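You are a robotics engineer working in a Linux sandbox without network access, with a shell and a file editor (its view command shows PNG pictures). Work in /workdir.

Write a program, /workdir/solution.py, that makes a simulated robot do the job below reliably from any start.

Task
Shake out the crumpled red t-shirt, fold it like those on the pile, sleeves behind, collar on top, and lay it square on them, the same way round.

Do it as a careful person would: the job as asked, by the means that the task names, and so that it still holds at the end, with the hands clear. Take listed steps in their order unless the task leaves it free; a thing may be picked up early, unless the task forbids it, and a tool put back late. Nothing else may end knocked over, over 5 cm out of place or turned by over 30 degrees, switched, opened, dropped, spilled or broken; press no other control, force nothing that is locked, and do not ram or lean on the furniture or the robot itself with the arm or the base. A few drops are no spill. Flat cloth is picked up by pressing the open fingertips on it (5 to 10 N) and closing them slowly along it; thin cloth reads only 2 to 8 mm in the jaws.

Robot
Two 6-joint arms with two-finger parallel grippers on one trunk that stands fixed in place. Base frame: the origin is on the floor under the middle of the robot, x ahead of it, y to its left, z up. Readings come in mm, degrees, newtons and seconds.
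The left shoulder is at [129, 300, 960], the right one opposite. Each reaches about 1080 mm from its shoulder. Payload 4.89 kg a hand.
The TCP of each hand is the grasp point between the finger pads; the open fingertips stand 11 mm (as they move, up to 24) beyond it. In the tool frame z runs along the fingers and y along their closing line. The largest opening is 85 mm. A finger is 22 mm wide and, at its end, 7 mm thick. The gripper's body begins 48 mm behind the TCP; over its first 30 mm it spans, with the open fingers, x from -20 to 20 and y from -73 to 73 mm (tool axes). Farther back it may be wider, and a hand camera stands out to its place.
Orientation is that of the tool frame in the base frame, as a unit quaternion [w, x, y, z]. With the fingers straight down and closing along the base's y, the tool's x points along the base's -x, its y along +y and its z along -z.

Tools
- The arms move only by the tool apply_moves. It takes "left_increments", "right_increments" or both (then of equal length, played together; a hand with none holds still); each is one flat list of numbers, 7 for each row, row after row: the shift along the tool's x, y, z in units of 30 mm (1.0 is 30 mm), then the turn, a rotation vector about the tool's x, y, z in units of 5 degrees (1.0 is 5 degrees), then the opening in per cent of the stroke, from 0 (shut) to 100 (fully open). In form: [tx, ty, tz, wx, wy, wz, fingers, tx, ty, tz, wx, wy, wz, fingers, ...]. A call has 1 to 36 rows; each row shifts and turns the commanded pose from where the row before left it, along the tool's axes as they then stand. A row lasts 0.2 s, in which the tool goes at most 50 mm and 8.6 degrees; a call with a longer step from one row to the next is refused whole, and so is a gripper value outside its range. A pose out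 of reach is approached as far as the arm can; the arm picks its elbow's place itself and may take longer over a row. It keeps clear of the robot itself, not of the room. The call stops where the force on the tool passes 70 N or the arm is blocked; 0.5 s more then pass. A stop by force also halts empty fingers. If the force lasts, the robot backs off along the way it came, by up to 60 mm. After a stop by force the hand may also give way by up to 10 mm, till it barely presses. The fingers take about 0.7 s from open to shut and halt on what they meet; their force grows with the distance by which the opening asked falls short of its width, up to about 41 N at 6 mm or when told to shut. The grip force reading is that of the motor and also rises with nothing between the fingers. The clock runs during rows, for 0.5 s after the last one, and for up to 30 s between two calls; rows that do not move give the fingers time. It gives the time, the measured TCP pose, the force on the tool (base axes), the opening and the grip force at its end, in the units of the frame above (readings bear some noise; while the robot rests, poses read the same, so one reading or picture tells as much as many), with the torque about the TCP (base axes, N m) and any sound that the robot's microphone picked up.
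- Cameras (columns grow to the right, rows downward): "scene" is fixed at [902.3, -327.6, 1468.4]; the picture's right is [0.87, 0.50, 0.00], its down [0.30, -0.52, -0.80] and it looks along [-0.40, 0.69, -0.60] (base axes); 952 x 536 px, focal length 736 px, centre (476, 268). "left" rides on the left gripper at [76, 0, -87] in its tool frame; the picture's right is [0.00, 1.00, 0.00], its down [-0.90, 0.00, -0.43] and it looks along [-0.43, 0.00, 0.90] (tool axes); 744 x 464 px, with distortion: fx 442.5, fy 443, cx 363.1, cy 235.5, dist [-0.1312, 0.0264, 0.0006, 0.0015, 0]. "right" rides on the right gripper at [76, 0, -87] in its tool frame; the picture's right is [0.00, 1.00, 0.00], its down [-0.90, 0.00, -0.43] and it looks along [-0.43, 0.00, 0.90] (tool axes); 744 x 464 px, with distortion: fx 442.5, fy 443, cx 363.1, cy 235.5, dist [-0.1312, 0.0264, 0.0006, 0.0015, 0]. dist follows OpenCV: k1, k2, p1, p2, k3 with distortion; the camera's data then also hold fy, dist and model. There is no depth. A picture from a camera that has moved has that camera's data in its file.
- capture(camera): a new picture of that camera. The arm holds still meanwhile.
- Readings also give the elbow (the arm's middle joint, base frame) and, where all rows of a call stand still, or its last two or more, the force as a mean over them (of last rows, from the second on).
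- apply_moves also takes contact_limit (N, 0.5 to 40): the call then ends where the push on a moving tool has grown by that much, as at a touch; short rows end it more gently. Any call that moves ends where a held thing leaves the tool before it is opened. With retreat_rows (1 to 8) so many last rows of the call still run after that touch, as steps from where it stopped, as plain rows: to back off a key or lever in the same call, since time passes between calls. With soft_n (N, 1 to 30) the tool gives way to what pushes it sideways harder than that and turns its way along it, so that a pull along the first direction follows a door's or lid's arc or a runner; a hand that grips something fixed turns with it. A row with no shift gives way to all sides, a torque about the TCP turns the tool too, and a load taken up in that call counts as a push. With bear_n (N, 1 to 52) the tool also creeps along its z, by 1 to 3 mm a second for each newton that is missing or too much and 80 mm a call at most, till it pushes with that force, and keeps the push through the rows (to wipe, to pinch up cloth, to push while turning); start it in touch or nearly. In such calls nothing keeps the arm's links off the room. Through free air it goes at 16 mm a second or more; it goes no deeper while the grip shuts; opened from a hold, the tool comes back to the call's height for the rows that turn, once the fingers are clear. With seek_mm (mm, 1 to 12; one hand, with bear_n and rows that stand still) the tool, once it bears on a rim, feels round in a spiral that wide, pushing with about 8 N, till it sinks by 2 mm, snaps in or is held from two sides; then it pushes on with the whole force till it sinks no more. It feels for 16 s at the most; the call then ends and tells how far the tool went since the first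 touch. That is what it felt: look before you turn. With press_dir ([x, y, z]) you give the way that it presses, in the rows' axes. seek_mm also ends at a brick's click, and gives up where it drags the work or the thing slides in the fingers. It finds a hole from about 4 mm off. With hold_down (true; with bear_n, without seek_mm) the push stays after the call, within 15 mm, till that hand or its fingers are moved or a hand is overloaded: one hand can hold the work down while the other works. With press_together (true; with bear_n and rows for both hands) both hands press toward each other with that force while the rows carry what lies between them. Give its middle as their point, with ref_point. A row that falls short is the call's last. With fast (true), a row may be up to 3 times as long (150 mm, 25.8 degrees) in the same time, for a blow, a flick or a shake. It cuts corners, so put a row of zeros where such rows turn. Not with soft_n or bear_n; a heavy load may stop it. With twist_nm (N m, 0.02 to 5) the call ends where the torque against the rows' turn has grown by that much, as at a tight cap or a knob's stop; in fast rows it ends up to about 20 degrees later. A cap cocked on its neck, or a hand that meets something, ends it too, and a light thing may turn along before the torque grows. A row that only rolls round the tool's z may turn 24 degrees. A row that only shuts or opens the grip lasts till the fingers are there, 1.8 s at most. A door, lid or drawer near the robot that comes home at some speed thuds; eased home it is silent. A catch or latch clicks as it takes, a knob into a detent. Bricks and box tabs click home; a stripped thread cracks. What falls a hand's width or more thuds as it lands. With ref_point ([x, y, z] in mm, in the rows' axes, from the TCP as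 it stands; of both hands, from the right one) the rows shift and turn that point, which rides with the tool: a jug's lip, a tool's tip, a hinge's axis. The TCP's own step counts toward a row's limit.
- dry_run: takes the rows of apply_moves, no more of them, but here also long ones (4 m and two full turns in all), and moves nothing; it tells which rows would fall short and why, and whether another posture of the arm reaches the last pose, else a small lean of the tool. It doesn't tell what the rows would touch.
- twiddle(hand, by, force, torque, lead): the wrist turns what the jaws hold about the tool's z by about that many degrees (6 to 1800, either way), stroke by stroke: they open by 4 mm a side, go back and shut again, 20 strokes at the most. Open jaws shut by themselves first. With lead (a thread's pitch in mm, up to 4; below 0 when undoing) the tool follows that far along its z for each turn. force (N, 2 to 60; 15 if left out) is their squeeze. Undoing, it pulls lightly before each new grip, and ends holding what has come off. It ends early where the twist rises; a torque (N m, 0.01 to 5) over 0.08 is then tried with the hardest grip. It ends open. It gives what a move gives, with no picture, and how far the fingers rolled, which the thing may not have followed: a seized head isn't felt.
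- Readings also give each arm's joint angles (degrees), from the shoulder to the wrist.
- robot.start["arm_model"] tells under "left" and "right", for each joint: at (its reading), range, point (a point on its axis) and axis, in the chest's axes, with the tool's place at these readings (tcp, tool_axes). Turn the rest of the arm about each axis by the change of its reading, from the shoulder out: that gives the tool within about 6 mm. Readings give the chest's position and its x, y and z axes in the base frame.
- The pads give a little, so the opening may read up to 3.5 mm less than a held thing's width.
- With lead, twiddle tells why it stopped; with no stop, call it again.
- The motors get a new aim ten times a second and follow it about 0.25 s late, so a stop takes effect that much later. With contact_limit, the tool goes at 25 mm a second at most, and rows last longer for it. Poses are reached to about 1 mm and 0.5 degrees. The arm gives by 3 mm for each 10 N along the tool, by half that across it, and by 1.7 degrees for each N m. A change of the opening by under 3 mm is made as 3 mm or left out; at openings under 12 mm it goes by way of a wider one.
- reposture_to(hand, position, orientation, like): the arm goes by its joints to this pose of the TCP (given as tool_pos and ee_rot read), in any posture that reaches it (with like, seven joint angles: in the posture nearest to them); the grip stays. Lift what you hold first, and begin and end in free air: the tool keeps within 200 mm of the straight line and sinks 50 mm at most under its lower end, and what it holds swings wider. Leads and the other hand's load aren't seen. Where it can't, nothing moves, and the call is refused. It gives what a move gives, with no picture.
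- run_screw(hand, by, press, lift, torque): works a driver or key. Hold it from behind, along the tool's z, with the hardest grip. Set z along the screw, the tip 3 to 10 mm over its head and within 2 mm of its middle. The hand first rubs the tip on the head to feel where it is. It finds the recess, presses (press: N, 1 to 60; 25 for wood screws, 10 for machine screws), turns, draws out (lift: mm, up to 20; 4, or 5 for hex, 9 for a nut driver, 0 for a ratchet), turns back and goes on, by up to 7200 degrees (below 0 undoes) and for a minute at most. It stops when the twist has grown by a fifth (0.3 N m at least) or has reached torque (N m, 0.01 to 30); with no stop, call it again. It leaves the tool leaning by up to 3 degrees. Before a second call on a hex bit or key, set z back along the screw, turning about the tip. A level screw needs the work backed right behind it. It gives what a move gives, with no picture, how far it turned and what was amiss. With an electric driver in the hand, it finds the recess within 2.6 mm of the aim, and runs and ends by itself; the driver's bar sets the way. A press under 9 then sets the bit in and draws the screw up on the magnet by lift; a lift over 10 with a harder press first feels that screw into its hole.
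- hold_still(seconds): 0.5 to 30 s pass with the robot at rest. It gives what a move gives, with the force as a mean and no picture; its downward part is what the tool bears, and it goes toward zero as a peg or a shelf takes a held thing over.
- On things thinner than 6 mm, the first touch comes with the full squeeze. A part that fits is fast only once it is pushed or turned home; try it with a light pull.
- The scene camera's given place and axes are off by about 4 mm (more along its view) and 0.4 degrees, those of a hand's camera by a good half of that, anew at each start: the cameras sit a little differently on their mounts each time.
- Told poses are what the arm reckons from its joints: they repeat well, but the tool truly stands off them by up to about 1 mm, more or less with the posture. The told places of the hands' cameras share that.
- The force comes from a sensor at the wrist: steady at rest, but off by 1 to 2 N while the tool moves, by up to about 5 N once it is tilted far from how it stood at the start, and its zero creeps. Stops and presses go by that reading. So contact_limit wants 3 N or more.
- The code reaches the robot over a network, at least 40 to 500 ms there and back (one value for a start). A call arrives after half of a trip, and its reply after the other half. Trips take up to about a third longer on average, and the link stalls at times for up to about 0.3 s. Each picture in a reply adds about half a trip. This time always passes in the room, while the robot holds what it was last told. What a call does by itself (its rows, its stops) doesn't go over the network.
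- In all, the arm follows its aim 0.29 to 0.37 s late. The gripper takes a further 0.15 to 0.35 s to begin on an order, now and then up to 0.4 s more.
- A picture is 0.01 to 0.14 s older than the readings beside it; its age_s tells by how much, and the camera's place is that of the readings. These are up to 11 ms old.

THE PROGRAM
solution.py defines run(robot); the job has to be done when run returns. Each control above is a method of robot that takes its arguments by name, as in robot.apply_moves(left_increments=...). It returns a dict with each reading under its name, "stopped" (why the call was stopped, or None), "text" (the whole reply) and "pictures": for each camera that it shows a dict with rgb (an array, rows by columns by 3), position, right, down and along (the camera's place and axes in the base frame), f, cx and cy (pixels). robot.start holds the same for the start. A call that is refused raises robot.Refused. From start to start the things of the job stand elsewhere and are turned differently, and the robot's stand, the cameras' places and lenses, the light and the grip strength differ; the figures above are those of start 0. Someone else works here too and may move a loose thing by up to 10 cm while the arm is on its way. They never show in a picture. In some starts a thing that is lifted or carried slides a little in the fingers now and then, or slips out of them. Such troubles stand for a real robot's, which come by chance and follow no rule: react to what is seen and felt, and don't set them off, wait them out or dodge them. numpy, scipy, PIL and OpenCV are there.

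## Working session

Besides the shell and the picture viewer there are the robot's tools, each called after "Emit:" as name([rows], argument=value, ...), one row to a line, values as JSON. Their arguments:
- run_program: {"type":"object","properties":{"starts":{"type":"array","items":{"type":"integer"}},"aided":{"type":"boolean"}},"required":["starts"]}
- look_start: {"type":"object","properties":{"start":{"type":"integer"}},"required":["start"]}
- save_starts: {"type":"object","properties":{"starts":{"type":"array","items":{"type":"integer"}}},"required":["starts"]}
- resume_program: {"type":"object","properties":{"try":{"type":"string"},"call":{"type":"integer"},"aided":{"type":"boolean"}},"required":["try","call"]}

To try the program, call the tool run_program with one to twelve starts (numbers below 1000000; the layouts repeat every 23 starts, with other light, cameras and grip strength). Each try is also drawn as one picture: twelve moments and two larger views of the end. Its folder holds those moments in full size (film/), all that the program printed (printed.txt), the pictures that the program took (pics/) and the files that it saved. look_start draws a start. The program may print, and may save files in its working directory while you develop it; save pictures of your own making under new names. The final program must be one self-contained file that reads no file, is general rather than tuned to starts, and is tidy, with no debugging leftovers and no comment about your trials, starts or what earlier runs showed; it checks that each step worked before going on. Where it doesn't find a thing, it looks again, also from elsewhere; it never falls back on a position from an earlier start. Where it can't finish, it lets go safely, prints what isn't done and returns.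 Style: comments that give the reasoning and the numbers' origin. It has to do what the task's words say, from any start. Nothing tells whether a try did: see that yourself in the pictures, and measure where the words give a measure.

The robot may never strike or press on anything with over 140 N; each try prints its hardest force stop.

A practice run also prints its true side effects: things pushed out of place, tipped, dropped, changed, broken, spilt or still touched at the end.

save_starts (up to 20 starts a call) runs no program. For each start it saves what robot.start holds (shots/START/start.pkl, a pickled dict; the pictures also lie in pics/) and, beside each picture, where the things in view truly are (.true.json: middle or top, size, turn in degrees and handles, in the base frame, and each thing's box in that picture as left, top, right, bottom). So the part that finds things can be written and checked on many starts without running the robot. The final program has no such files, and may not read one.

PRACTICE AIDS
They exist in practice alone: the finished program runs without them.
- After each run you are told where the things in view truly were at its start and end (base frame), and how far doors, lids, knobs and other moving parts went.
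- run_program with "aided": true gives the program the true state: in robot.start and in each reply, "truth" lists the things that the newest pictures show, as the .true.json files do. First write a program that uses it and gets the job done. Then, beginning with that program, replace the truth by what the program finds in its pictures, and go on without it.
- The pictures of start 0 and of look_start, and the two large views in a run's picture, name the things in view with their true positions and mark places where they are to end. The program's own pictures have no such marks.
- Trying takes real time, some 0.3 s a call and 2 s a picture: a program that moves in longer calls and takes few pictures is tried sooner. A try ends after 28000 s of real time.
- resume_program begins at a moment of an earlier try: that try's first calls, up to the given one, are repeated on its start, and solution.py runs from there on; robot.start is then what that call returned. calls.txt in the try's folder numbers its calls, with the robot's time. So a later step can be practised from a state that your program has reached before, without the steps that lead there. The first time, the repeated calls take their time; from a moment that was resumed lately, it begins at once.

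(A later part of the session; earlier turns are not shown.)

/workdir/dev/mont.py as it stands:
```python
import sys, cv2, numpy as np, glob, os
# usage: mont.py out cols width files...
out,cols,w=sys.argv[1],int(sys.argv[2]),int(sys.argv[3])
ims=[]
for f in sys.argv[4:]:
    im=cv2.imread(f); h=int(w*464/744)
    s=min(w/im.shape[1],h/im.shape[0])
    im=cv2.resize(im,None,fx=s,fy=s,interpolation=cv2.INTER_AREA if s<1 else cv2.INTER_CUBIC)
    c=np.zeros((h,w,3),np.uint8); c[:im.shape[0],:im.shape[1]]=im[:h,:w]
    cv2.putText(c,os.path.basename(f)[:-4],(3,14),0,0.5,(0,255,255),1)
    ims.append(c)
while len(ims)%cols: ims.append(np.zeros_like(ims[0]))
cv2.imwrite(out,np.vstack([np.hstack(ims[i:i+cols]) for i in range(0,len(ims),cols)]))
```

```bash
cd /workdir; for s in 0 1 3 7 8 20; do echo == $s; cat runs/014_start$s/log.txt | cut -c1-190 | grep -v "^\[.*pinch L.*stopped\|^{\|survey\|/carry\|/view\|/shake L\|let_go" | sed 's/stopped in row.*//' | awk '/shake_out/{p=1} p||/pinch L/||/^B/||/Setback/'; ls runs/014_start$s/pics | grep png | tr '\n' ' '; done | cut -c1-400 > out/log.txt; wc out/log.txt; head -c 29000 out/log.txt
```

```text
  294  2947 32439 out/log.txt
== 0
[4 t=5.6 r=56 n=7] take_first_corner/pinch L [850,193,780] 42.5 [1,0,1] R [630,-200,1314] 85.2 [0,-0,-0] 
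[6 t=11.1 r=406 n=4] take_first_corner/pinch L [850,193,769] 4.3 [-0,0,3] R [630,-200,1314] 85.2 [-0,0,-0] 
B [745,135] 97.9035397201944 [752,140,742] dist 381.53613767150733
[18 t=51.0 r=2226 n=6] take_second_corner/pinch L [1010,399,831] 4.3 [0,0,-0] R [772,136,779] 50.4 [0,-0,0] 
[20 t=60.1 r=2595 n=4] take_second_corner/pinch L [1010,399,832] 4.3 [0,-0,0] R [772,136,768] 3.6 [-0,-0,6] 
[21 t=64.1 r=2682 n=14] shake_out L [780,392,1494] 4.3 [-1,-0,-1] R [774,27,1488] 3.1 [2,4,-1] 
[22 t=67.2 r=2761 n=20] shake_out/tighten L [779,414,1494] 4.3 [-1,-3,0] R [774,4,1488] 2.9 [2,6,-2] 
taut 409.2985422629154
  26 pic scene [[711,406,1426],[659,30,1422],[703,30,861],[649,458,917]] [693,245,776] 0.11 1450.0 [[674,8,1432],[752,-21,863],[695,458,1060],[606,434,929]]
  30 pic left [[964,474,743],[994,106,759],[751,9,754],[887,427,741]] [679,241,742] 0.48 798.0 [[777,-32,743],[1076,30,757],[1096,392,751],[698,353,746]]
  31 pic right [[964,474,743],[994,106,759],[751,9,754],[887,427,741]] [679,241,742] 0.48 798.0 [[777,-32,743],[1076,30,757],[1096,392,751],[698,353,746]]
shoulder left [660,164] [-99,-12] 3.758770212409644 [691,339] 0.5862029983988717
shoulder right [660,164] [-99,-12] 3.758770212409644 [743,13] 16.873412606975588
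[32 t=92.7 r=3301 n=10] fold_in_half/pinch L [705,338,779] 42.5 [0,1,0] R [756,23,780] 42.5 [-0,-0,-0] 
   pinch left [705,338,741] z [0,1,-100] x [-26,-96,-1]
   pinch right [757,23,743] z [1,0,-100] x [42,-91,0]
[35 t=101.4 r=3713 n=4] fold_in_half/pinch L [706,338,767] 3.6 [2,0,4] R [757,22,769] 4.3 [0,-0,4] 
[36 t=105.9 r=4022 n=16] fold_in_half/pair L [902,110,1423] 3.6 [-1,3,-0] R [602,78,1432] 4.3 [1,-1,0] 
[37 t=110.2 r=4437 n=20] fold_in_half/tighten L [930,110,1422] 3.6 [-2,3,-0] R [569,78,1433] 4.3 [2,-1,0]  left hand out of reach, approached as far as the arm can: row 16 (row 16: joint 3 a
taut 370.5215676984943
[38 t=111.5 r=4535 n=1] fold_in_half/pair L [926,110,1420] 3.6 [-2,2,0] R [575,77,1434] 4.3 [1,-2,-0] 
  40 pic scene [[900,17,797],[555,39,857],[567,77,1435],[1004,110,1186]] [844,92,1383] 0.11 1435.0 [[546,47,856],[1017,54,1169],[996,134,1153],[530,107,1416]]
[41 t=120.3 r=4877 n=21] fold_in_half/pair L [938,289,1066] 3.1 [-1,0,-0] R [579,274,1065] 4.3 [0,-1,0] 
  42 pic scene [[894,-71,765],[591,-34,689],[571,272,1068],[978,347,814]] [847,299,1012] 0.48 1068.0 [[586,-50,739],[952,-54,753],[973,354,800],[532,295,1047]]
[43 t=124.3 r=5005 n=12] fold_in_half/pair L [935,11,787] 3.1 [-1,2,0] R [575,-4,782] 4.1 [1,-1,1] 
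  46 pic left [[894,-74,761],[597,-34,686],[561,-18,734],[997,243,775]] [839,26,748] 0.42 784.0 [[960,-52,754],[1038,255,760],[561,249,737],[530,-2,736]]
  47 pic right [[894,-74,761],[597,-34,686],[561,-18,734],[997,243,775]] [839,26,748] 0.42 784.0 [[960,-52,754],[1038,255,760],[561,249,737],[530,-2,736]]
packet [760,-63] [759,-62] [-9,-100] 5.641231796355851 fold [-0,-100] 3.724480576777705 320.1065297044273
[48 t=135.2 r=5129 n=11] fold_onto_pile/pinch L [903,223,780] 54.5 [1,-0,0] R [897,4,778] 54.0 [0,-1,0] 
   pinch right [898,7,743] z [4,16,-99] x [30,94,17]
   pinch left [903,223,742] z [0,0,-100] x [-3,100,0]
[51 t=146.5 r=5723 n=4] fold_onto_pile/pinch L [902,222,769] 6.7 [-0,0,6] R [897,4,770] 7.9 [0,-0,6] 
[52 t=148.3 r=5863 n=4] fold_onto_pile/pair L [900,227,903] 6.5 [-0,-0,-1] R [892,3,901] 7.2 [1,1,-0] 
  53 pic scene [[910,-67,804],[587,-27,743],[625,-11,747],[982,204,745]] [882,20,852] 0.35 904.0 [[887,-85,798],[1018,235,743],[644,257,757],[578,-22,736]]
[54 t=153.4 r=6183 n=16] fold_onto_pile/pair L [707,-138,1341] 6.0 [2,2,-1] R [921,-167,1336] 6.7 [-1,0,1] 
  56 pic scene [[980,-197,1237],[941,-163,948],[909,-211,922],[788,-109,1107]] [919,-162,1291] 0.1 1348.0 [[705,-218,1019],[991,-205,1174],[1012,-164,1199],[693,-116,1158]]
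[57 t=160.3 r=6479 n=13] fold_onto_pile/pair L [713,-344,1098] 5.3 [0,2,-0] R [931,-368,1106] 6.0 [-0,-0,-0] 
  58 pic scene [[976,-401,993],[928,-273,799],[915,-282,780],[775,-317,860]] [922,-379,1053] 0.12 1105.0 [[962,-429,1058],[1017,-365,938],[693,-328,955],[684,-394,924]]
[59 t=164.5 r=6650 n=12] fold_onto_pile/pair L [714,-92,822] 5.3 [0,1,1] R [931,-99,827] 5.5 [0,1,-0] 
   end left z [8,-76,-64] x [-99,-11,-0]
   end right z [28,-41,-87] x [-96,-13,-25]
  60 pic scene [[1028,-183,808],[931,-270,785],[915,-282,780],[769,-304,793]] [928,-145,811] 0.29 839.0 [[970,-385,783],[1005,-143,796],[695,-94,819],[683,-372,798]]
  63 pic left [[1041,-173,768],[930,-270,785],[915,-282,780],[769,-305,792]] [927,-153,813] 0.3 825.0 [[684,-374,796],[971,-385,782],[1032,-127,800],[697,-90,812]]
  64 pic right [[1041,-173,768],[930,-270,785],[915,-282,780],[769,-305,792]] [927,-153,813] 0.3 825.0 [[684,-374,796],[971,-385,782],[1032,-127,800],[697,-90,812]]
  65 pic scene [[1041,-173,768],[930,-270,785],[915,-282,780],[769,-305,792]] [927,-153,813] 0.3 825.0 [[684,-374,796],[971,-385,782],[1032,-127,800],[697,-90,812]]
000_left.png 000_right.png 000_scene.png 002_left.png 003_right.png 012_right.png 024_right.png 037_scene.png 042_left.png 043_right.png 055_scene.png 057_scene.png 062_left.png 063_right.png 071_scene.png 074_scene.png 076_scene.png 078_scene.png 081_left.png 082_right.png 083_scene.png == 1
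[4 t=4.5 r=48 n=7] take_first_corner/pinch L [835,132,780] 42.0 [-0,0,1] R [630,-200,1313] 85.2 [-0,0,0] 
[6 t=13.7 r=533 n=4] take_first_corner/pinch L [836,133,769] 5.2 [0,0,1] R [630,-200,1314] 85.2 [0,-0,0] 
B [691,180] 97.01843094512769 [690,183,743] dist 393.7944754705706
[18 t=46.0 r=1945 n=6] take_second_corner/pinch L [1010,397,830] 3.6 [0,-0,-1] R [720,173,778] 50.4 [-0,-0,0] 
[20 t=54.5 r=2355 n=4] take_second_corner/pinch L [1009,398,830] 3.6 [1,-0,-0] R [721,173,767] 4.0 [-0,1,6] 
[21 t=58.2 r=2540 n=14] shake_out L [781,388,1493] 3.6 [1,-1,-2] R [775,29,1488] 3.6 [-0,2,-3] 
[22 t=61.5 r=2614 n=20] shake_out/tighten L [780,416,1494] 3.6 [0,-5,-1] R [777,2,1487] 3.6 [-0,4,-3] 
taut 412.7696405468288
  26 pic scene [[709,404,1425],[664,2,1421],[709,-9,875],[744,377,904]] [709,212,776] 0.12 1449.0 [[664,2,1421],[761,-56,877],[733,402,915],[663,407,1414]]
  30 pic left [[1028,408,771],[1002,-4,770],[788,-26,755],[848,384,746]] [681,213,742] 0.48 802.0 [[718,23,749],[1068,-4,749],[1047,429,750],[699,367,741]]
  31 pic right [[1028,408,771],[1002,-4,770],[788,-26,755],[848,384,746]] [681,213,742] 0.48 802.0 [[718,23,749],[1068,-4,749],[1047,429,750],[699,367,741]]
shoulder left [662,146] [-99,-13] 3.939533246375436 [678,325] 12.682802989935588
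shoulder right [662,146] [-99,-13] 3.939533246375436 [744,6] 24.99009970798471
[32 t=83.7 r=3073 n=10] fold_in_half/pinch L [698,326,778] 42.4 [-0,-0,-0] R [753,18,782] 42.8 [-0,-0,0] 
   pinch left [699,326,741] z [1,1,-100] x [-15,-99,-1]
   pinch right [753,18,740] z [0,-0,-100] x [53,-85,0]
[35 t=95.3 r=3630 n=4] fold_in_half/pinch L [699,326,766] 4.4 [-1,0,5] R [753,18,766] 4.4 [0,-0,4] 
[36 t=99.6 r=3903 n=16] fold_in_half/pair L [898,104,1423] 4.0 [1,0,-2] R [603,74,1434] 2.8 [0,-0,-0] 
[37 t=103.4 r=4061 n=20] fold_in_half/tighten L [927,105,1422] 4.0 [-2,-0,-1] R [572,75,1434] 2.8 [2,-0,-0]  left hand out of reach, approached as far as the arm can: row 15 (row 15: joint 3
taut 365.13904386397695
[38 t=104.5 r=4106 n=1] fold_in_half/pair L [924,107,1419] 4.0 [0,0,-1] R [577,74,1434] 2.8 [1,-0,-0] 
  40 pic scene [[948,41,805],[571,72,832],[519,50,1312],[961,146,1212]] [824,88,1392] 0.11 1432.0 [[519,46,1299],[969,40,924],[1005,121,1184],[544,126,1238]]
[41 t=113.5 r=4577 n=21] fold_in_half/pair L [933,285,1066] 4.0 [0,-0,-1] R [580,274,1067] 2.8 [1,-1,0] 
  42 pic scene [[938,-89,757],[575,-89,719],[552,215,950],[921,323,843]] [825,297,1024] 0.51 1060.0 [[575,-89,719],[983,-60,752],[1011,294,792],[521,280,870]]
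[43 t=117.1 r=4769 n=12] fold_in_half/pair L [928,6,787] 4.0 [-0,1,-0] R [578,-7,783] 2.8 [1,-0,1] 
  46 pic left [[937,-89,757],[575,-89,719],[566,60,631],[949,208,761]] [816,17,748] 0.45 782.0 [[575,-89,719],[982,-62,750],[1038,240,759],[554,230,745]]
  47 pic right [[937,-89,757],[575,-89,719],[566,60,631],[949,208,761]] [816,17,748] 0.45 782.0 [[575,-89,719],[982,-62,750],[1038,240,759],[554,230,745]]
packet [760,-66] [701,-82] [0,-100] 5.844370821894254 fold [5,-100] 39.87199383017114 333.7392034633708
[48 t=124.8 r=4870 n=11] fold_onto_pile/pinch L [824,222,780] 54.4 [0,0,-0] R [836,-6,780] 54.4 [0,-0,1] 
   pinch right [837,-6,742] z [0,-0,-100] x [-10,100,-0]
   pinch left [824,222,741] z [0,-0,-100] x [-1,100,-0]
[51 t=132.7 r=5116 n=4] fold_onto_pile/pinch L [824,222,769] 6.8 [0,-1,10] R [836,-5,768] 6.0 [-1,1,7] 
[52 t=134.3 r=5184 n=4] fold_onto_pile/pair L [825,227,903] 6.4 [-0,-1,-2] R [837,-8,904] 6.0 [0,1,-0] 
  53 pic scene [[927,-86,752],[644,-80,755],[563,67,723],[875,208,790]] [828,19,883] 0.32 903.0 [[937,-86,759],[930,246,768],[640,241,747],[639,-80,744]]
[54 t=138.7 r=5326 n=16] fold_onto_pile/pair L [700,-143,1342] 5.6 [4,-0,-1] R [929,-171,1336] 4.8 [-3,-0,-1] 
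  56 pic scene [[1005,-132,1151],[993,-217,1050],[843,-255,987],[868,-172,1033]] [921,-145,1317] 0.11 1342.0 [[700,-236,1084],[1008,-206,1317],[1014,-133,1160],[681,-149,1313]]
[57 t=145.0 r=5679 n=13] fold_onto_pile/pair L [705,-347,1098] 5.6 [2,0,-2] R [936,-375,1104] 4.8 [-1,0,-0] 
  58 pic scene [[1023,-345,904],[989,-379,800],[834,-340,780],[856,-328,793]] [919,-363,1077] 0.1 1101.0 [[700,-420,878],[1012,-409,1076],[1017,-337,938],[680,-356,1076]]
[59 t=148.4 r=6001 n=12] fold_onto_pile/pair L [706,-94,822] 5.2 [2,-0,-1] R [937,-102,828] 4.4 [-2,-0,-0] 
   end left z [7,-76,-64] x [-100,-10,-0]
   end right z [28,-41,-87] x [-96,-13,-25]
  60 pic scene [[986,-236,781],[988,-387,775],[834,-340,780],[856,-323,788]] [919,-119,802] 0.28 833.0 [[682,-365,782],[988,-387,775],[1026,-115,802],[679,-109,805]]
  63 pic left [[986,-236,781],[988,-387,775],[834,-340,780],[856,-323,788]] [916,-123,811] 0.28 832.0 [[682,-365,781],[988,-387,775],[1025,-119,791],[680,-103,808]]
  64 pic right [[986,-236,781],[988,-387,775],[834,-340,780],[856,-323,788]] [916,-123,811] 0.28 832.0 [[682,-365,781],[988,-387,775],[1025,-119,791],[680,-103,808]]
  65 pic scene [[986,-236,781],[988,-387,775],[834,-340,780],[856,-323,788]] [916,-123,811] 0.28 832.0 [[682,-365,781],[988,-387,775],[1025,-119,791],[680,-103,808]]
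000_left.png 000_right.png 000_scene.png 002_left.png 003_right.png 012_right.png 023_right.png 036_scene.png 041_left.png 042_right.png 054_scene.png 056_scene.png 061_left.png 062_right.png 069_scene.png 072_scene.png 074_scene.png 076_scene.png 079_left.png 080_right.png 081_scene.png == 3
[4 t=5.3 r=49 n=7] take_first_corner/pinch L [879,208,781] 42.4 [0,0,1] R [630,-199,1314] 85.2 [0,-0,-0] 
[6 t=10.5 r=375 n=4] take_first_corner/pinch L [879,208,769] 4.8 [0,0,2] R [630,-199,1314] 85.2 [0,-0,0] 
B [734,138] 93.71153412707835 [738,142,742] dist 386.74793138452253
[18 t=48.6 r=2017 n=6] take_second_corner/pinch L [1012,399,832] 4.4 [1,-0,-0] R [765,138,779] 50.4 [0,-1,0] 
[20 t=57.3 r=2310 n=4] take_second_corner/pinch L [1011,399,832] 4.4 [1,-0,-0] R [766,139,767] 4.0 [1,0,6] 
[21 t=61.0 r=2442 n=14] shake_out L [784,388,1495] 4.4 [1,-1,-2] R [779,31,1488] 3.2 [-1,0,-1] 
[22 t=64.2 r=2557 n=20] shake_out/tighten L [784,416,1494] 4.8 [1,-4,-1] R [779,3,1489] 3.6 [-0,3,-1] 
taut 411.58064374342223
  28 pic left [[965,358,763],[1034,59,797],[740,-22,755],[875,398,741]] [635,234,742] 0.51 814.0 [[740,-22,755],[1057,20,752],[1071,381,762],[710,388,747]]
  29 pic right [[965,358,763],[1034,59,797],[740,-22,755],[875,398,741]] [635,234,742] 0.51 814.0 [[740,-22,755],[1057,20,752],[1071,381,762],[710,388,747]]
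shoulder left [642,127] [-98,-21] 4.137131643602923 [636,272] 15.45424442450185
shoulder right [642,127] [-98,-21] 4.137131643602923 [722,15] 20.228810560299447
[30 t=80.4 r=2810 n=10] fold_in_half/pinch L [652,282,778] 42.4 [-0,0,0] R [728,26,780] 41.6 [0,-1,0] 
   pinch left [652,282,741] z [0,1,-100] x [14,-99,-1]
   pinch right [729,26,742] z [0,-0,-100] x [55,-84,0]
[33 t=92.2 r=3085 n=4] fold_in_half/pinch L [652,282,767] 5.2 [1,1,3] R [728,26,767] 4.0 [1,-1,3] 
[34 t=96.3 r=3261 n=16] fold_in_half/pair L [872,93,1438] 2.4 [-1,1,-2] R [630,62,1441] 3.6 [1,1,-0] 
[35 t=100.7 r=3428 n=20] fold_in_half/tighten L [901,93,1437] 2.4 [-3,1,-2] R [598,62,1442] 3.6 [3,1,-0]  left hand out of reach, approached as far as the arm can: row 18 (row 18: joint 3 at
taut 330.0
[36 t=101.8 r=3472 n=1] fold_in_half/pair L [895,95,1434] 2.4 [-2,1,-2] R [601,61,1442] 3.6 [2,1,0] 
  38 pic scene [[898,-28,758],[632,-68,871],[517,82,1357],[989,98,1131]] [875,76,1415] 0.17 1439.0 [[603,-92,872],[954,8,1113],[985,106,1128],[512,92,1331]]
[39 t=110.0 r=3837 n=19] fold_in_half/pair L [911,289,1076] 2.4 [-1,0,-0] R [603,274,1078] 3.6 [0,-0,0] 
  40 pic scene [[896,-8,742],[587,-27,699],[551,227,982],[955,327,762]] [871,286,1046] 0.44 1067.0 [[587,-53,740],[922,-72,755],[968,324,753],[539,300,918]]
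[41 t=113.7 r=4018 n=12] fold_in_half/pair L [908,-4,786] 2.4 [-0,0,-0] R [600,-16,782] 3.2 [1,1,1] 
  44 pic left [[897,-8,742],[590,-29,695],[564,9,663],[964,285,769]] [804,68,753] 0.39 795.0 [[586,-54,739],[921,-77,755],[984,294,753],[550,244,721]]
  45 pic right [[897,-8,742],[590,-29,695],[564,9,663],[964,285,769]] [804,68,753] 0.39 795.0 [[586,-54,739],[921,-77,755],[984,294,753],[550,244,721]]
packet [760,-63] [769,-80] [-1,-100] 5.028098266249365 fold [-1,-100] 2.604976979063076 337.0641415261424
[46 t=121.7 r=4258 n=11] fold_onto_pile/pinch L [909,218,778] 46.0 [-0,-0,1] R [912,-17,779] 46.0 [-0,-1,0] 
   pinch right [913,-13,744] z [5,17,-98] x [33,93,17]
   pinch left [909,218,748] z [1,-0,-100] x [-3,100,-0]
[49 t=128.8 r=4649 n=4] fold_onto_pile/pinch L [909,218,773] 4.8 [1,0,7] R [912,-17,770] 3.6 [1,0,6] 
[50 t=131.8 r=4822 n=4] fold_onto_pile/pinch L [909,218,773] 4.8 [2,0,7] R [912,-17,776] 46.0 [0,-0,-0] 
[51 t=133.4 r=4870 n=1] fold_onto_pile/pinch L [909,218,773] 4.8 [1,0,7] R [910,-16,780] 54.0 [0,-0,0] 
   pinch right [911,-12,742] z [5,16,-99] x [33,93,17]
[53 t=138.0 r=5039 n=4] fold_onto_pile/pinch L [909,218,774] 4.0 [1,0,3] R [909,-16,769] 6.0 [-2,-0,10] 
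[54 t=139.7 r=5097 n=4] fold_onto_pile/pair L [914,224,907] 4.0 [0,-1,-1] R [901,-17,902] 4.4 [-0,-0,-0] 
  55 pic scene [[948,-33,789],[582,-37,736],[561,8,717],[915,278,843]] [850,59,803] 0.36 909.0 [[941,-76,800],[981,248,815],[606,247,754],[587,-53,741]]
[56 t=145.2 r=5252 n=16] fold_onto_pile/pair L [698,-140,1348] 4.0 [-1,1,-2] R [928,-169,1339] 4.0 [-0,0,-0] 
  58 pic scene [[991,-140,1243],[969,-225,910],[771,-258,884],[658,-144,1275]] [713,-236,1152] 0.12 1359.0 [[977,-245,1162],[991,-140,1243],[703,-101,1211],[714,-254,1177]]
[59 t=151.3 r=5488 n=13] fold_onto_pile/pair L [703,-345,1105] 4.0 [-2,2,-1] R [937,-372,1107] 3.6 [0,0,-0] 
  60 pic scene [[1013,-354,1000],[947,-246,781],[759,-227,783],[653,-365,1040]] [736,-464,900] 0.18 1112.0 [[732,-466,931],[1000,-420,956],[953,-200,782],[707,-277,796]]
[61 t=154.9 r=5716 n=12] fold_onto_pile/pair L [705,-88,824] 4.0 [-3,1,0] R [940,-100,829] 3.6 [-1,-1,0] 
   end left z [8,-76,-64] x [-99,-10,-0]
   end right z [26,-22,-94] x [-96,-11,-24]
  62 pic scene [[988,-190,790],[947,-246,781],[759,-227,780],[657,-127,767]] [753,-326,847] 0.27 865.0 [[693,-371,817],[991,-347,788],[985,-98,814],[654,-123,782]]
  65 pic left [[988,-190,790],[947,-246,781],[759,-227,780],[657,-126,767]] [751,-326,850] 0.27 864.0 [[693,-373,814],[991,-347,788],[988,-98,794],[654,-123,782]]
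  66 pic right [[988,-190,790],[947,-246,781],[759,-227,780],[657,-126,767]] [751,-326,850] 0.27 864.0 [[693,-373,814],[991,-347,788],[988,-98,794],[654,-123,782]]
  67 pic scene [[988,-190,790],[947,-246,781],[759,-227,780],[657,-126,767]] [751,-326,850] 0.27 864.0 [[693,-373,814],[991,-347,788],[988,-98,794],[654,-123,782]]
000_left.png 000_right.png 000_scene.png 002_left.png 003_right.png 012_right.png 022_right.png 037_left.png 038_right.png 050_scene.png 052_scene.png 057_left.png 058_right.png 070_scene.png 074_scene.png 076_scene.png 078_scene.png 081_left.png 082_right.png 083_scene.png == 7
[4 t=5.1 r=50 n=7] take_first_corner/pinch L [844,208,780] 41.6 [0,0,1] R [630,-200,1314] 85.1 [0,0,-0] 
[6 t=10.4 r=353 n=4] take_first_corner/pinch L [844,208,770] 4.4 [-0,-0,1] R [629,-200,1314] 85.1 [0,0,0] 
B [695,296] 94.10305548085839 [694,296,742] dist 384.8161407026293
[18 t=48.4 r=1993 n=6] take_second_corner/pinch L [1012,500,832] 3.9 [-0,-0,0] R [713,287,778] 50.4 [-1,0,0] 
[20 t=58.2 r=2307 n=4] take_second_corner/pinch L [1012,500,832] 3.9 [-0,-1,0] R [714,288,768] 5.5 [-0,-0,5] 
[21 t=62.0 r=2443 n=14] shake_out L [783,412,1495] 3.9 [-1,-1,0] R [778,44,1487] 2.3 [-4,2,-2] 
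[22 t=65.3 r=2550 n=20] shake_out/tighten L [784,438,1496] 4.4 [-1,-5,0] R [778,18,1488] 2.3 [-4,5,-2] 
taut 412.7737442684467
  26 pic scene [[710,423,1426],[670,29,1425],[702,5,871],[710,445,904]] [706,234,773] 0.11 1448.0 [[687,10,891],[758,-31,871],[733,465,1049],[664,432,1424]]
  30 pic left [[1022,487,742],[1007,121,769],[754,25,760],[784,445,751]] [685,231,742] 0.5 810.0 [[736,17,751],[1058,31,748],[1077,461,754],[754,440,745]]
  31 pic right [[1022,487,742],[1007,121,769],[754,25,760],[784,445,751]] [685,231,742] 0.5 810.0 [[736,17,751],[1058,31,748],[1077,461,754],[754,440,745]]
shoulder left [672,156] [-98,-19] 4.173852339709669 [686,311] 1.0555155449965763
shoulder right [672,156] [-98,-19] 4.173852339709669 [743,30] 13.376016329791572
[32 t=88.4 r=2978 n=10] fold_in_half/pinch L [700,310,778] 41.6 [0,0,1] R [744,45,780] 42.1 [0,0,0] 
   pinch left [701,310,741] z [1,1,-100] x [-4,-100,-1]
   pinch right [745,46,741] z [-0,0,-100] x [76,-66,-0]
[35 t=96.4 r=3217 n=4] fold_in_half/pinch L [702,310,767] 4.4 [0,0,4] R [745,45,767] 4.4 [0,0,4] 
[36 t=101.2 r=3510 n=14] fold_in_half/pair L [876,202,1434] 3.9 [-1,1,-1] R [623,169,1438] 3.9 [-2,1,-1] 
[37 t=104.6 r=3662 n=20] fold_in_half/tighten L [900,200,1434] 3.9 [-3,1,-1] R [598,169,1438] 3.9 [-0,0,-1] 
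taut 308.0843530103912
[38 t=105.8 r=3711 n=1] fold_in_half/pair L [895,201,1435] 3.9 [-2,1,-2] R [602,169,1438] 3.9 [-1,1,-1] 
  40 pic scene [[901,175,804],[578,151,850],[587,173,1432],[956,258,1192]] [834,183,1404] 0.08 1448.0 [[547,148,1415],[972,187,1177],[950,264,1188],[570,197,1387]]
[41 t=115.1 r=4133 n=21] fold_in_half/pair L [907,392,1073] 3.9 [-1,0,-1] R [610,369,1070] 3.9 [-0,0,-0] 
  42 pic scene [[885,31,748],[586,65,707],[594,368,1067],[942,441,807]] [835,389,1037] 0.44 1074.0 [[583,56,733],[922,22,765],[942,441,807],[571,388,1021]]
[43 t=119.1 r=4354 n=12] fold_in_half/pair L [908,99,787] 3.7 [-1,0,1] R [611,92,783] 3.9 [-0,1,0] 
  46 pic left [[886,29,746],[591,64,706],[581,79,740],[966,358,778]] [832,113,749] 0.41 795.0 [[922,21,765],[1004,349,749],[586,352,751],[548,92,725]]
  47 pic right [[886,29,746],[591,64,706],[581,79,740],[966,358,778]] [832,113,749] 0.41 795.0 [[922,21,765],[1004,349,749],[586,352,751],[548,92,725]]
packet [760,39] [722,29] [-14,-99] 5.352476267434931 fold [2,-100] 10.673729956226587 335.8071547845481
[48 t=129.4 r=4517 n=10] fold_onto_pile/pinch L [861,332,781] 62.3 [0,0,0] R [861,94,779] 62.1 [-0,1,0] 
   pinch right [864,103,743] z [7,33,-94] x [20,92,34]
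   pinch left [861,332,741] z [1,-1,-100] x [-2,100,-1]
[51 t=140.5 r=4972 n=4] fold_onto_pile/pinch L [861,332,770] 7.1 [-1,0,6] R [862,94,770] 6.0 [-1,1,4] 
[52 t=142.3 r=5034 n=4] fold_onto_pile/pair L [857,336,903] 6.9 [0,-1,-0] R [854,94,902] 5.5 [-1,2,-1] 
  53 pic scene [[857,27,823],[624,65,749],[656,84,745],[955,324,741]] [860,102,876] 0.3 903.0 [[873,14,810],[973,353,745],[671,357,754],[611,68,752]]
[54 t=146.9 r=5224 n=16] fold_onto_pile/pair L [704,-42,1339] 6.9 [3,1,-1] R [932,-69,1328] 5.3 [-7,1,-1] 
  56 pic scene [[1021,-80,1242],[975,-89,1012],[901,-105,957],[816,6,1071]] [945,-46,1315] 0.12 1345.0 [[695,-104,1073],[1024,-83,1230],[1009,-29,1259],[683,-30,1322]]
[57 t=154.2 r=5476 n=12] fold_onto_pile/pair L [708,-248,1100] 6.4 [1,1,-1] R [940,-270,1100] 5.3 [-2,1,-1] 
  58 pic scene [[1020,-268,992],[973,-237,783],[910,-207,780],[806,-209,822]] [945,-261,1075] 0.11 1102.0 [[690,-297,888],[1000,-303,1074],[1004,-225,1018],[680,-244,1089]]
[59 t=158.8 r=5746 n=12] fold_onto_pile/pair L [705,5,822] 6.4 [1,0,-1] R [935,-8,828] 4.8 [-2,0,0] 
   end left z [15,-75,-64] x [-98,-20,-0]
   end right z [47,-17,-87] x [-88,-21,-43]
  60 pic scene [[1029,-84,782],[972,-235,781],[910,-207,780],[795,-205,780]] [946,-16,804] 0.28 830.0 [[6980e+02,-2860e+02,7940e+02],[9760e+02,-2690e+02,7910e+02],[1008e+03,-1000e+00,8020e+0
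  63 pic left [[1030,-84,781],[972,-235,781],[910,-207,780],[795,-205,780]] [939,-21,809] 0.28 827.0 [[698,-287,794],[976,-269,790],[1007,-10,787],[674,3,799]]
  64 pic right [[1030,-84,781],[972,-235,781],[910,-207,780],[795,-205,780]] [939,-21,809] 0.28 827.0 [[698,-287,794],[976,-269,790],[1007,-10,787],[674,3,799]]
  65 pic scene [[1030,-84,781],[972,-235,781],[910,-207,780],[795,-205,780]] [939,-21,809] 0.28 827.0 [[698,-287,794],[976,-269,790],[1007,-10,787],[674,3,799]]
000_left.png 000_right.png 000_scene.png 002_left.png 003_right.png 012_right.png 024_right.png 036_scene.png 041_left.png 042_right.png 054_scene.png 056_scene.png 061_left.png 062_right.png 070_scene.png 073_scene.png 075_scene.png 077_scene.png 080_left.png 081_right.png 082_scene.png == 8
[4 t=4.4 r=60 n=7] take_first_corner/pinch L [825,49,780] 42.4 [-0,-0,1] R [630,-200,1314] 85.3 [-0,1,1] 
[6 t=9.3 r=351 n=4] take_first_corner/pinch L [825,49,770] 4.3 [-1,-0,3] R [630,-200,1314] 85.3 [0,1,1] 
B [743,32] 93.9727496924532 [741,38,742] dist 384.23392620539835
[18 t=43.0 r=1903 n=6] take_second_corner/pinch L [1012,296,833] 4.1 [-0,-0,0] R [773,32,780] 50.0 [0,1,1] 
[20 t=51.7 r=2234 n=4] take_second_corner/pinch L [1012,296,833] 4.1 [-0,-0,1] R [774,33,766] 2.4 [-0,1,6] 
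[21 t=54.7 r=2359 n=4] take_second_corner/pinch L [1012,296,833] 4.1 [-0,-0,0] R [774,33,773] 50.5 [-0,1,0] 
[22 t=56.4 r=2405 n=1] take_second_corner/pinch L [1012,296,833] 4.1 [-0,-0,1] R [773,32,780] 58.3 [0,0,0] 
[24 t=65.4 r=2679 n=4] take_second_corner/pinch L [1012,296,833] 4.1 [-0,-1,0] R [773,33,766] 4.1 [0,-1,8] 
[25 t=69.1 r=2798 n=14] shake_out L [785,286,1496] 4.1 [0,-3,0] R [783,-77,1490] 4.1 [-3,5,-0] 
[26 t=71.4 r=2861 n=20] shake_out/tighten L [784,300,1498] 4.3 [0,-5,1] R [782,-91,1490] 4.1 [-3,8,-1] 
taut 388.74403843344953
  30 pic scene [[710,294,1426],[667,-67,1420],[704,-107,906],[728,310,912]] [712,68,793] 0.11 1450.0 [[716,-167,917],[750,-174,898],[735,317,912],[681,332,910]]
  34 pic left [[1009,302,753],[1021,-74,777],[813,-133,758],[853,284,741]] [680,66,742] 0.49 802.0 [[738,-97,746],[1078,-107,762],[1065,326,749],[756,292,751]]
  35 pic right [[1009,302,753],[1021,-74,777],[813,-133,758],[853,284,741]] [680,66,742] 0.49 802.0 [[738,-97,746],[1078,-107,762],[1065,326,749],[756,292,751]]
shoulder left [678,61] [-100,-1] 4.439951372917902 [716,213] 4.314936321581095
shoulder right [678,61] [-100,-1] 4.439951372917902 [729,-81] 10.509025251375736
[36 t=93.5 r=3406 n=10] fold_in_half/pinch L [731,209,778] 42.4 [-0,-0,-0] R [742,-71,781] 42.1 [0,0,0] 
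   pinch left [731,210,741] z [0,1,-100] x [-18,-98,-1]
   pinch right [742,-71,740] z [0,-0,-100] x [32,-95,0]
[39 t=105.4 r=3982 n=4] fold_in_half/pinch L [731,210,767] 3.2 [0,0,3] R [742,-71,766] 5.7 [1,0,4] 
[40 t=107.5 r=4104 n=4] fold_in_half/pinch L [731,210,775] 42.1 [-0,0,-0] R [742,-71,766] 5.7 [1,0,4] 
[41 t=109.2 r=4195 n=1] fold_in_half/pinch L [730,208,780] 50.0 [0,0,-0] R [742,-71,766] 5.7 [1,0,5] 
   pinch left [730,208,740] z [1,-0,-100] x [-17,-98,-0]
[43 t=114.1 r=4489 n=4] fold_in_half/pinch L [731,207,767] 3.5 [2,-1,6] R [742,-71,767] 3.2 [0,-0,3] 
[44 t=118.3 r=4722 n=14] fold_in_half/pair L [885,82,1429] 3.2 [1,-0,0] R [619,50,1442] 3.2 [-1,0,1] 
[45 t=121.7 r=4836 n=20] fold_in_half/tighten L [908,82,1429] 3.2 [-1,-1,0] R [596,50,1441] 3.2 [0,0,1] 
taut 320.06636483449773
[46 t=122.8 r=4859 n=1] fold_in_half/pair L [902,84,1427] 3.2 [0,-1,0] R [599,50,1442] 3.2 [0,0,1] 
  48 pic scene [[1022,25,848],[625,4,818],[573,-3,1247],[952,133,1267]] [762,74,1402] 0.1 1441.0 [[573,-3,1247],[1015,16,851],[962,132,1254],[567,100,1176]]
[49 t=130.7 r=5050 n=21] fold_in_half/pair L [913,272,1074] 3.2 [-0,-1,0] R [606,254,1073] 3.2 [0,-1,1] 
  50 pic scene [[1036,-66,742],[603,-112,758],[602,192,883],[917,300,880]] [761,287,1027] 0.51 1067.0 [[586,-118,752],[1036,-66,742],[1006,288,849],[526,255,810]]
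[51 t=134.2 r=5155 n=12] fold_in_half/pair L [908,-18,788] 3.2 [-1,0,0] R [602,-31,783] 3.2 [-1,0,2] 
  54 pic left [[1036,-67,742],[599,-112,754],[591,111,746],[906,150,760]] [754,-3,748] 0.45 791.0 [[583,-117,746],[1036,-67,742],[1015,210,746],[558,218,712]]
  55 pic right [[1036,-67,742],[599,-112,754],[591,111,746],[906,150,760]] [754,-3,748] 0.45 791.0 [[583,-117,746],[1036,-67,742],[1015,210,746],[558,218,712]]
packet [760,-82] [810,-111] [4,-100] 5.498610784670707 fold [1,-100] 5.147860592165975 354.1794658561606
[56 t=142.0 r=5237 n=11] fold_onto_pile/pinch L [947,215,780] 62.4 [-0,-1,-0] R [947,-47,780] 62.1 [-0,-0,1] 
   pinch right [951,-39,741] z [12,32,-94] x [35,87,34]
   pinch left [947,211,740] z [1,-17,-98] x [-3,98,-17]
[59 t=150.7 r=5576 n=4] fold_onto_pile/pinch L [947,215,768] 5.9 [0,-0,8] R [948,-46,768] 3.5 [-1,0,8] 
[60 t=155.0 r=5841 n=4] fold_onto_pile/pinch L [947,215,768] 5.9 [-0,-0,9] R [947,-46,774] 62.4 [-1,-0,1] 
[61 t=156.7 r=5947 n=1] fold_onto_pile/pinch L [947,215,768] 5.9 [-0,-0,9] R [947,-47,779] 70.5 [-1,0,1] 
   pinch right [950,-39,740] z [12,32,-94] x [35,87,34]
[63 t=162.8 r=6347 n=4] fold_onto_pile/pinch L [947,215,769] 5.9 [0,-0,2] R [947,-46,769] 4.1 [-0,1,9] 
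[64 t=165.2 r=6449 n=4] fold_onto_pile/pair L [944,217,908] 5.1 [-0,-1,-0] R [942,-45,902] 4.1 [-1,2,0] 
  65 pic scene [[944,-77,822],[691,-134,755],[676,87,745],[916,152,890]] [848,-43,765] 0.36 922.0 [[672,-139,749],[955,-82,822],[992,212,867],[612,186,750]]
[66 t=170.2 r=6682 n=18] fold_onto_pile/pair L [693,-237,1338] 5.1 [2,-0,0] R [941,-270,1328] 4.1 [-4,2,2] 
  68 pic scene [[1002,-255,1273],[966,-369,1009],[838,-301,827],[756,-266,1342]] [932,-300,1167] 0.12 1354.0 [[981,-374,995],[1004,-244,1278],[704,-215,1290],[713,-328,955]]
[69 t=176.0 r=6998 n=12] fold_onto_pile/pair L [695,-442,1093] 5.1 [1,-0,1] R [946,-470,1102] 4.1 [-1,2,1] 
  70 pic scene [[1005,-468,1029],[951,-488,769],[844,-258,781],[757,-462,1104]] [942,-501,921] 0.15 1110.0 [[936,-518,980],[1004,-457,1033],[820,-243,788],[677,-476,1068]]
[71 t=179.4 r=7191 n=12] fold_onto_pile/pair L [703,-195,823] 5.1 [1,-1,1] R [952,-204,828] 3.5 [-1,1,-0] 
   end left z [0,-87,-50] x [-100,-1,-0]
   end right z [23,-44,-87] x [-96,-25,-13]
  72 pic scene [[1008,-261,792],[953,-491,773],[843,-259,780],[783,-157,752]] [945,-375,802] 0.28 835.0 [[988,-482,773],[991,-200,819],[677,-204,815],[689,-460,795]]
  75 pic left [[1010,-267,787],[953,-490,772],[843,-259,780],[777,-152,746]] [945,-378,798] 0.28 833.0 [[988,-482,773],[997,-196,790],[684,-201,811],[689,-461,791]]
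  76 pic right [[1010,-267,787],[953,-490,772],[843,-259,780],[777,-152,746]] [945,-378,798] 0.28 833.0 [[988,-482,773],[997,-196,790],[684,-201,811],[689,-461,791]]
  77 pic scene [[1010,-267,787],[953,-490,772],[843,-259,780],[777,-152,746]] [945,-378,798] 0.28 833.0 [[988,-482,773],[997,-196,790],[684,-201,811],[689,-461,791]]
000_left.png 000_right.png 000_scene.png 002_left.png 003_right.png 011_right.png 021_right.png 040_scene.png 045_left.png 046_right.png 064_scene.png 066_scene.png 071_left.png 072_right.png 085_scene.png 088_scene.png 090_scene.png 092_scene.png 095_left.png 096_right.png 097_scene.png == 20
[4 t=4.0 r=46 n=7] take_first_corner/pinch L [828,31,781] 42.5 [0,-0,0] R [630,-200,1315] 85.3 [-1,-0,-0] 
[6 t=13.1 r=521 n=4] take_first_corner/pinch L [828,32,770] 5.8 [0,-0,0] R [630,-200,1314] 85.3 [0,0,-1] 
B [717,32] 92.0336365962577 [727,38,742] dist 402.644319046249
[18 t=48.1 r=2069 n=6] take_second_corner/pinch L [1011,296,832] 5.0 [1,-1,1] R [747,33,781] 50.0 [1,1,-0] 
[20 t=56.5 r=2430 n=4] take_second_corner/pinch L [1011,296,832] 5.0 [0,-1,1] R [748,34,766] 3.6 [1,-1,6] 
[21 t=60.3 r=2599 n=14] shake_out L [783,287,1496] 5.0 [2,-1,2] R [781,-76,1492] 3.2 [-1,1,-0] 
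[22 t=63.7 r=2653 n=20] shake_out/tighten L [782,318,1495] 6.1 [1,-5,3] R [782,-106,1491] 3.2 [-1,5,-0] 
taut 422.20440135393903
  26 pic scene [[711,310,1428],[673,-91,1424],[678,-122,868],[707,321,890]] [688,111,768] 0.09 1447.0 [[698,-155,879],[733,-163,865],[727,338,901],[677,322,1430]]
  30 pic left [[1008,336,742],[973,-28,768],[757,-121,756],[850,320,752]] [663,108,742] 0.49 805.0 [[776,-159,741],[1050,-95,747],[1050,324,745],[661,235,758]]
  31 pic right [[1008,336,742],[973,-28,768],[757,-121,756],[850,320,752]] [663,108,742] 0.49 805.0 [[776,-159,741],[1050,-95,747],[1050,324,745],[661,235,758]]
shoulder left [641,36] [-99,-14] 3.752132956494217 [662,239] 13.218165780515855
shoulder right [641,36] [-99,-14] 3.752132956494217 [740,-128] 22.35885459
```

```bash
cd /workdir && R=runs/014_start; python3 dev/mont.py out/a.png 4 480 ${R}0/pics/043_right.png ${R}0/pics/062_left.png ${R}0/pics/063_right.png ${R}0/pics/082_right.png ${R}1/pics/042_right.png ${R}1/pics/061_left.png ${R}1/pics/062_right.png ${R}1/pics/080_right.png ${R}3/pics/038_right.png ${R}3/pics/057_left.png ${R}3/pics/058_right.png ${R}3/pics/082_right.png ${R}7/pics/042_right.png ${R}7/pics/061_left.png ${R}7/pics/062_right.png ${R}7/pics/081_right.png ${R}8/pics/046_right.png ${R}8/pics/071_left.png ${R}8/pics/072_right.png ${R}8/pics/096_right.png; tail -25 ${R}20/log.txt | cut -c1-200; ls ${R}20/pics | grep png | tr '\n' ' '
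```

```text
  44 pic scene [[1019,29,808],[583,51,836],[559,58,1420],[1026,57,1235]] [843,78,1362] 0.1 1421.0 [[1019,29,808],[1032,101,1198],[537,90,1404],[536,66,1406]]
[45 t=118.4 r=4516 n=21] fold_in_half/pair L [946,-62,1369] 3.2 [3,-3,4] R [558,-110,1387] 4.7 [2,0,-0]  left hand out of reach, approached as far as the arm can: row 6 (row 6: joint 3 at its end (1 i
   FAULT 11.2
  46 pic scene [[1030,-90,771],[601,-156,794],[558,-107,1378],[1019,-84,1195]] [843,-82,1325] 0.1 1381.0 [[589,-150,793],[1000,-128,781],[1018,-32,1150],[528,-91,1365]]
[47 t=123.0 r=4755 n=18] fold_in_half/pair L [951,-17,787] 3.2 [-1,0,5] R [553,-30,783] 4.7 [1,-0,-0] 
[48 t=124.8 r=4827 n=5] fold_in_half/let_go L [922,-19,858] 29.9 [1,-1,2] R [549,-68,858] 29.5 [0,-1,-0] 
[49 t=127.6 r=4863 n=6] fold_onto_pile/view L [649,280,1295] 85.3 [0,0,0] R [631,-90,1224] 85.3 [-0,0,-0] 
  50 pic left [[1024,-105,742],[602,-140,742],[562,-37,672],[1045,50,744]] [834,22,774] 0.31 810.0 [[601,-144,754],[1008,-138,742],[1015,94,746],[578,70,732]]
  51 pic right [[1024,-105,742],[602,-140,742],[562,-37,672],[1045,50,744]] [834,22,774] 0.31 810.0 [[601,-144,754],[1008,-138,742],[1015,94,746],[578,70,732]]
Traceback (most recent call last):
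  File "solution.py", line 728, in run
    getattr(job, stage)()
    ~~~~~~~~~~~~~~~~~~~^^
  File "solution.py", line 677, in fold_onto_pile
    point, along, wobble = fit_line(fold)
                           ~~~~~~~~^^^^^^
  File "solution.py", line 444, in fit_line
    vx, vy, x0, y0 = cv2.fitLine(points.astype(np.float32), cv2.DIST_HUBER, 2.0, 0.01, 0.01).ravel().astype(float)
                     ~~~~~~~~~~~^^^^^^^^^^^^^^^^^^^^^^^^^^^^^^^^^^^^^^^^^^^^^^^^^^^^^^^^^^^^
cv2.error: OpenCV(4.12.0) /io/opencv/modules/imgproc/src/linefit.cpp:50: error: (-215:Assertion failed) count > 0 in function 'fitLine2D_wods'


  52 pic scene [[1024,-105,742],[602,-140,742],[562,-37,672],[1045,50,744]] [834,22,774] 0.31 810.0 [[601,-144,754],[1008,-138,742],[1015,94,746],[578,70,732]]
  53 pic left [[1024,-105,742],[602,-140,742],[562,-37,672],[1045,50,744]] [834,22,774] 0.31 810.0 [[601,-144,754],[1008,-138,742],[1015,94,746],[578,70,732]]
  54 pic right [[1024,-105,742],[602,-140,742],[562,-37,672],[1045,50,744]] [834,22,774] 0.31 810.0 [[601,-144,754],[1008,-138,742],[1015,94,746],[578,70,732]]
000_left.png 000_right.png 000_scene.png 002_left.png 003_right.png 012_right.png 022_right.png 035_scene.png 040_left.png 041_right.png 059_scene.png 061_scene.png 066_left.png 067_right.png 068_scene.png 069_left.png 070_right.png 
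```

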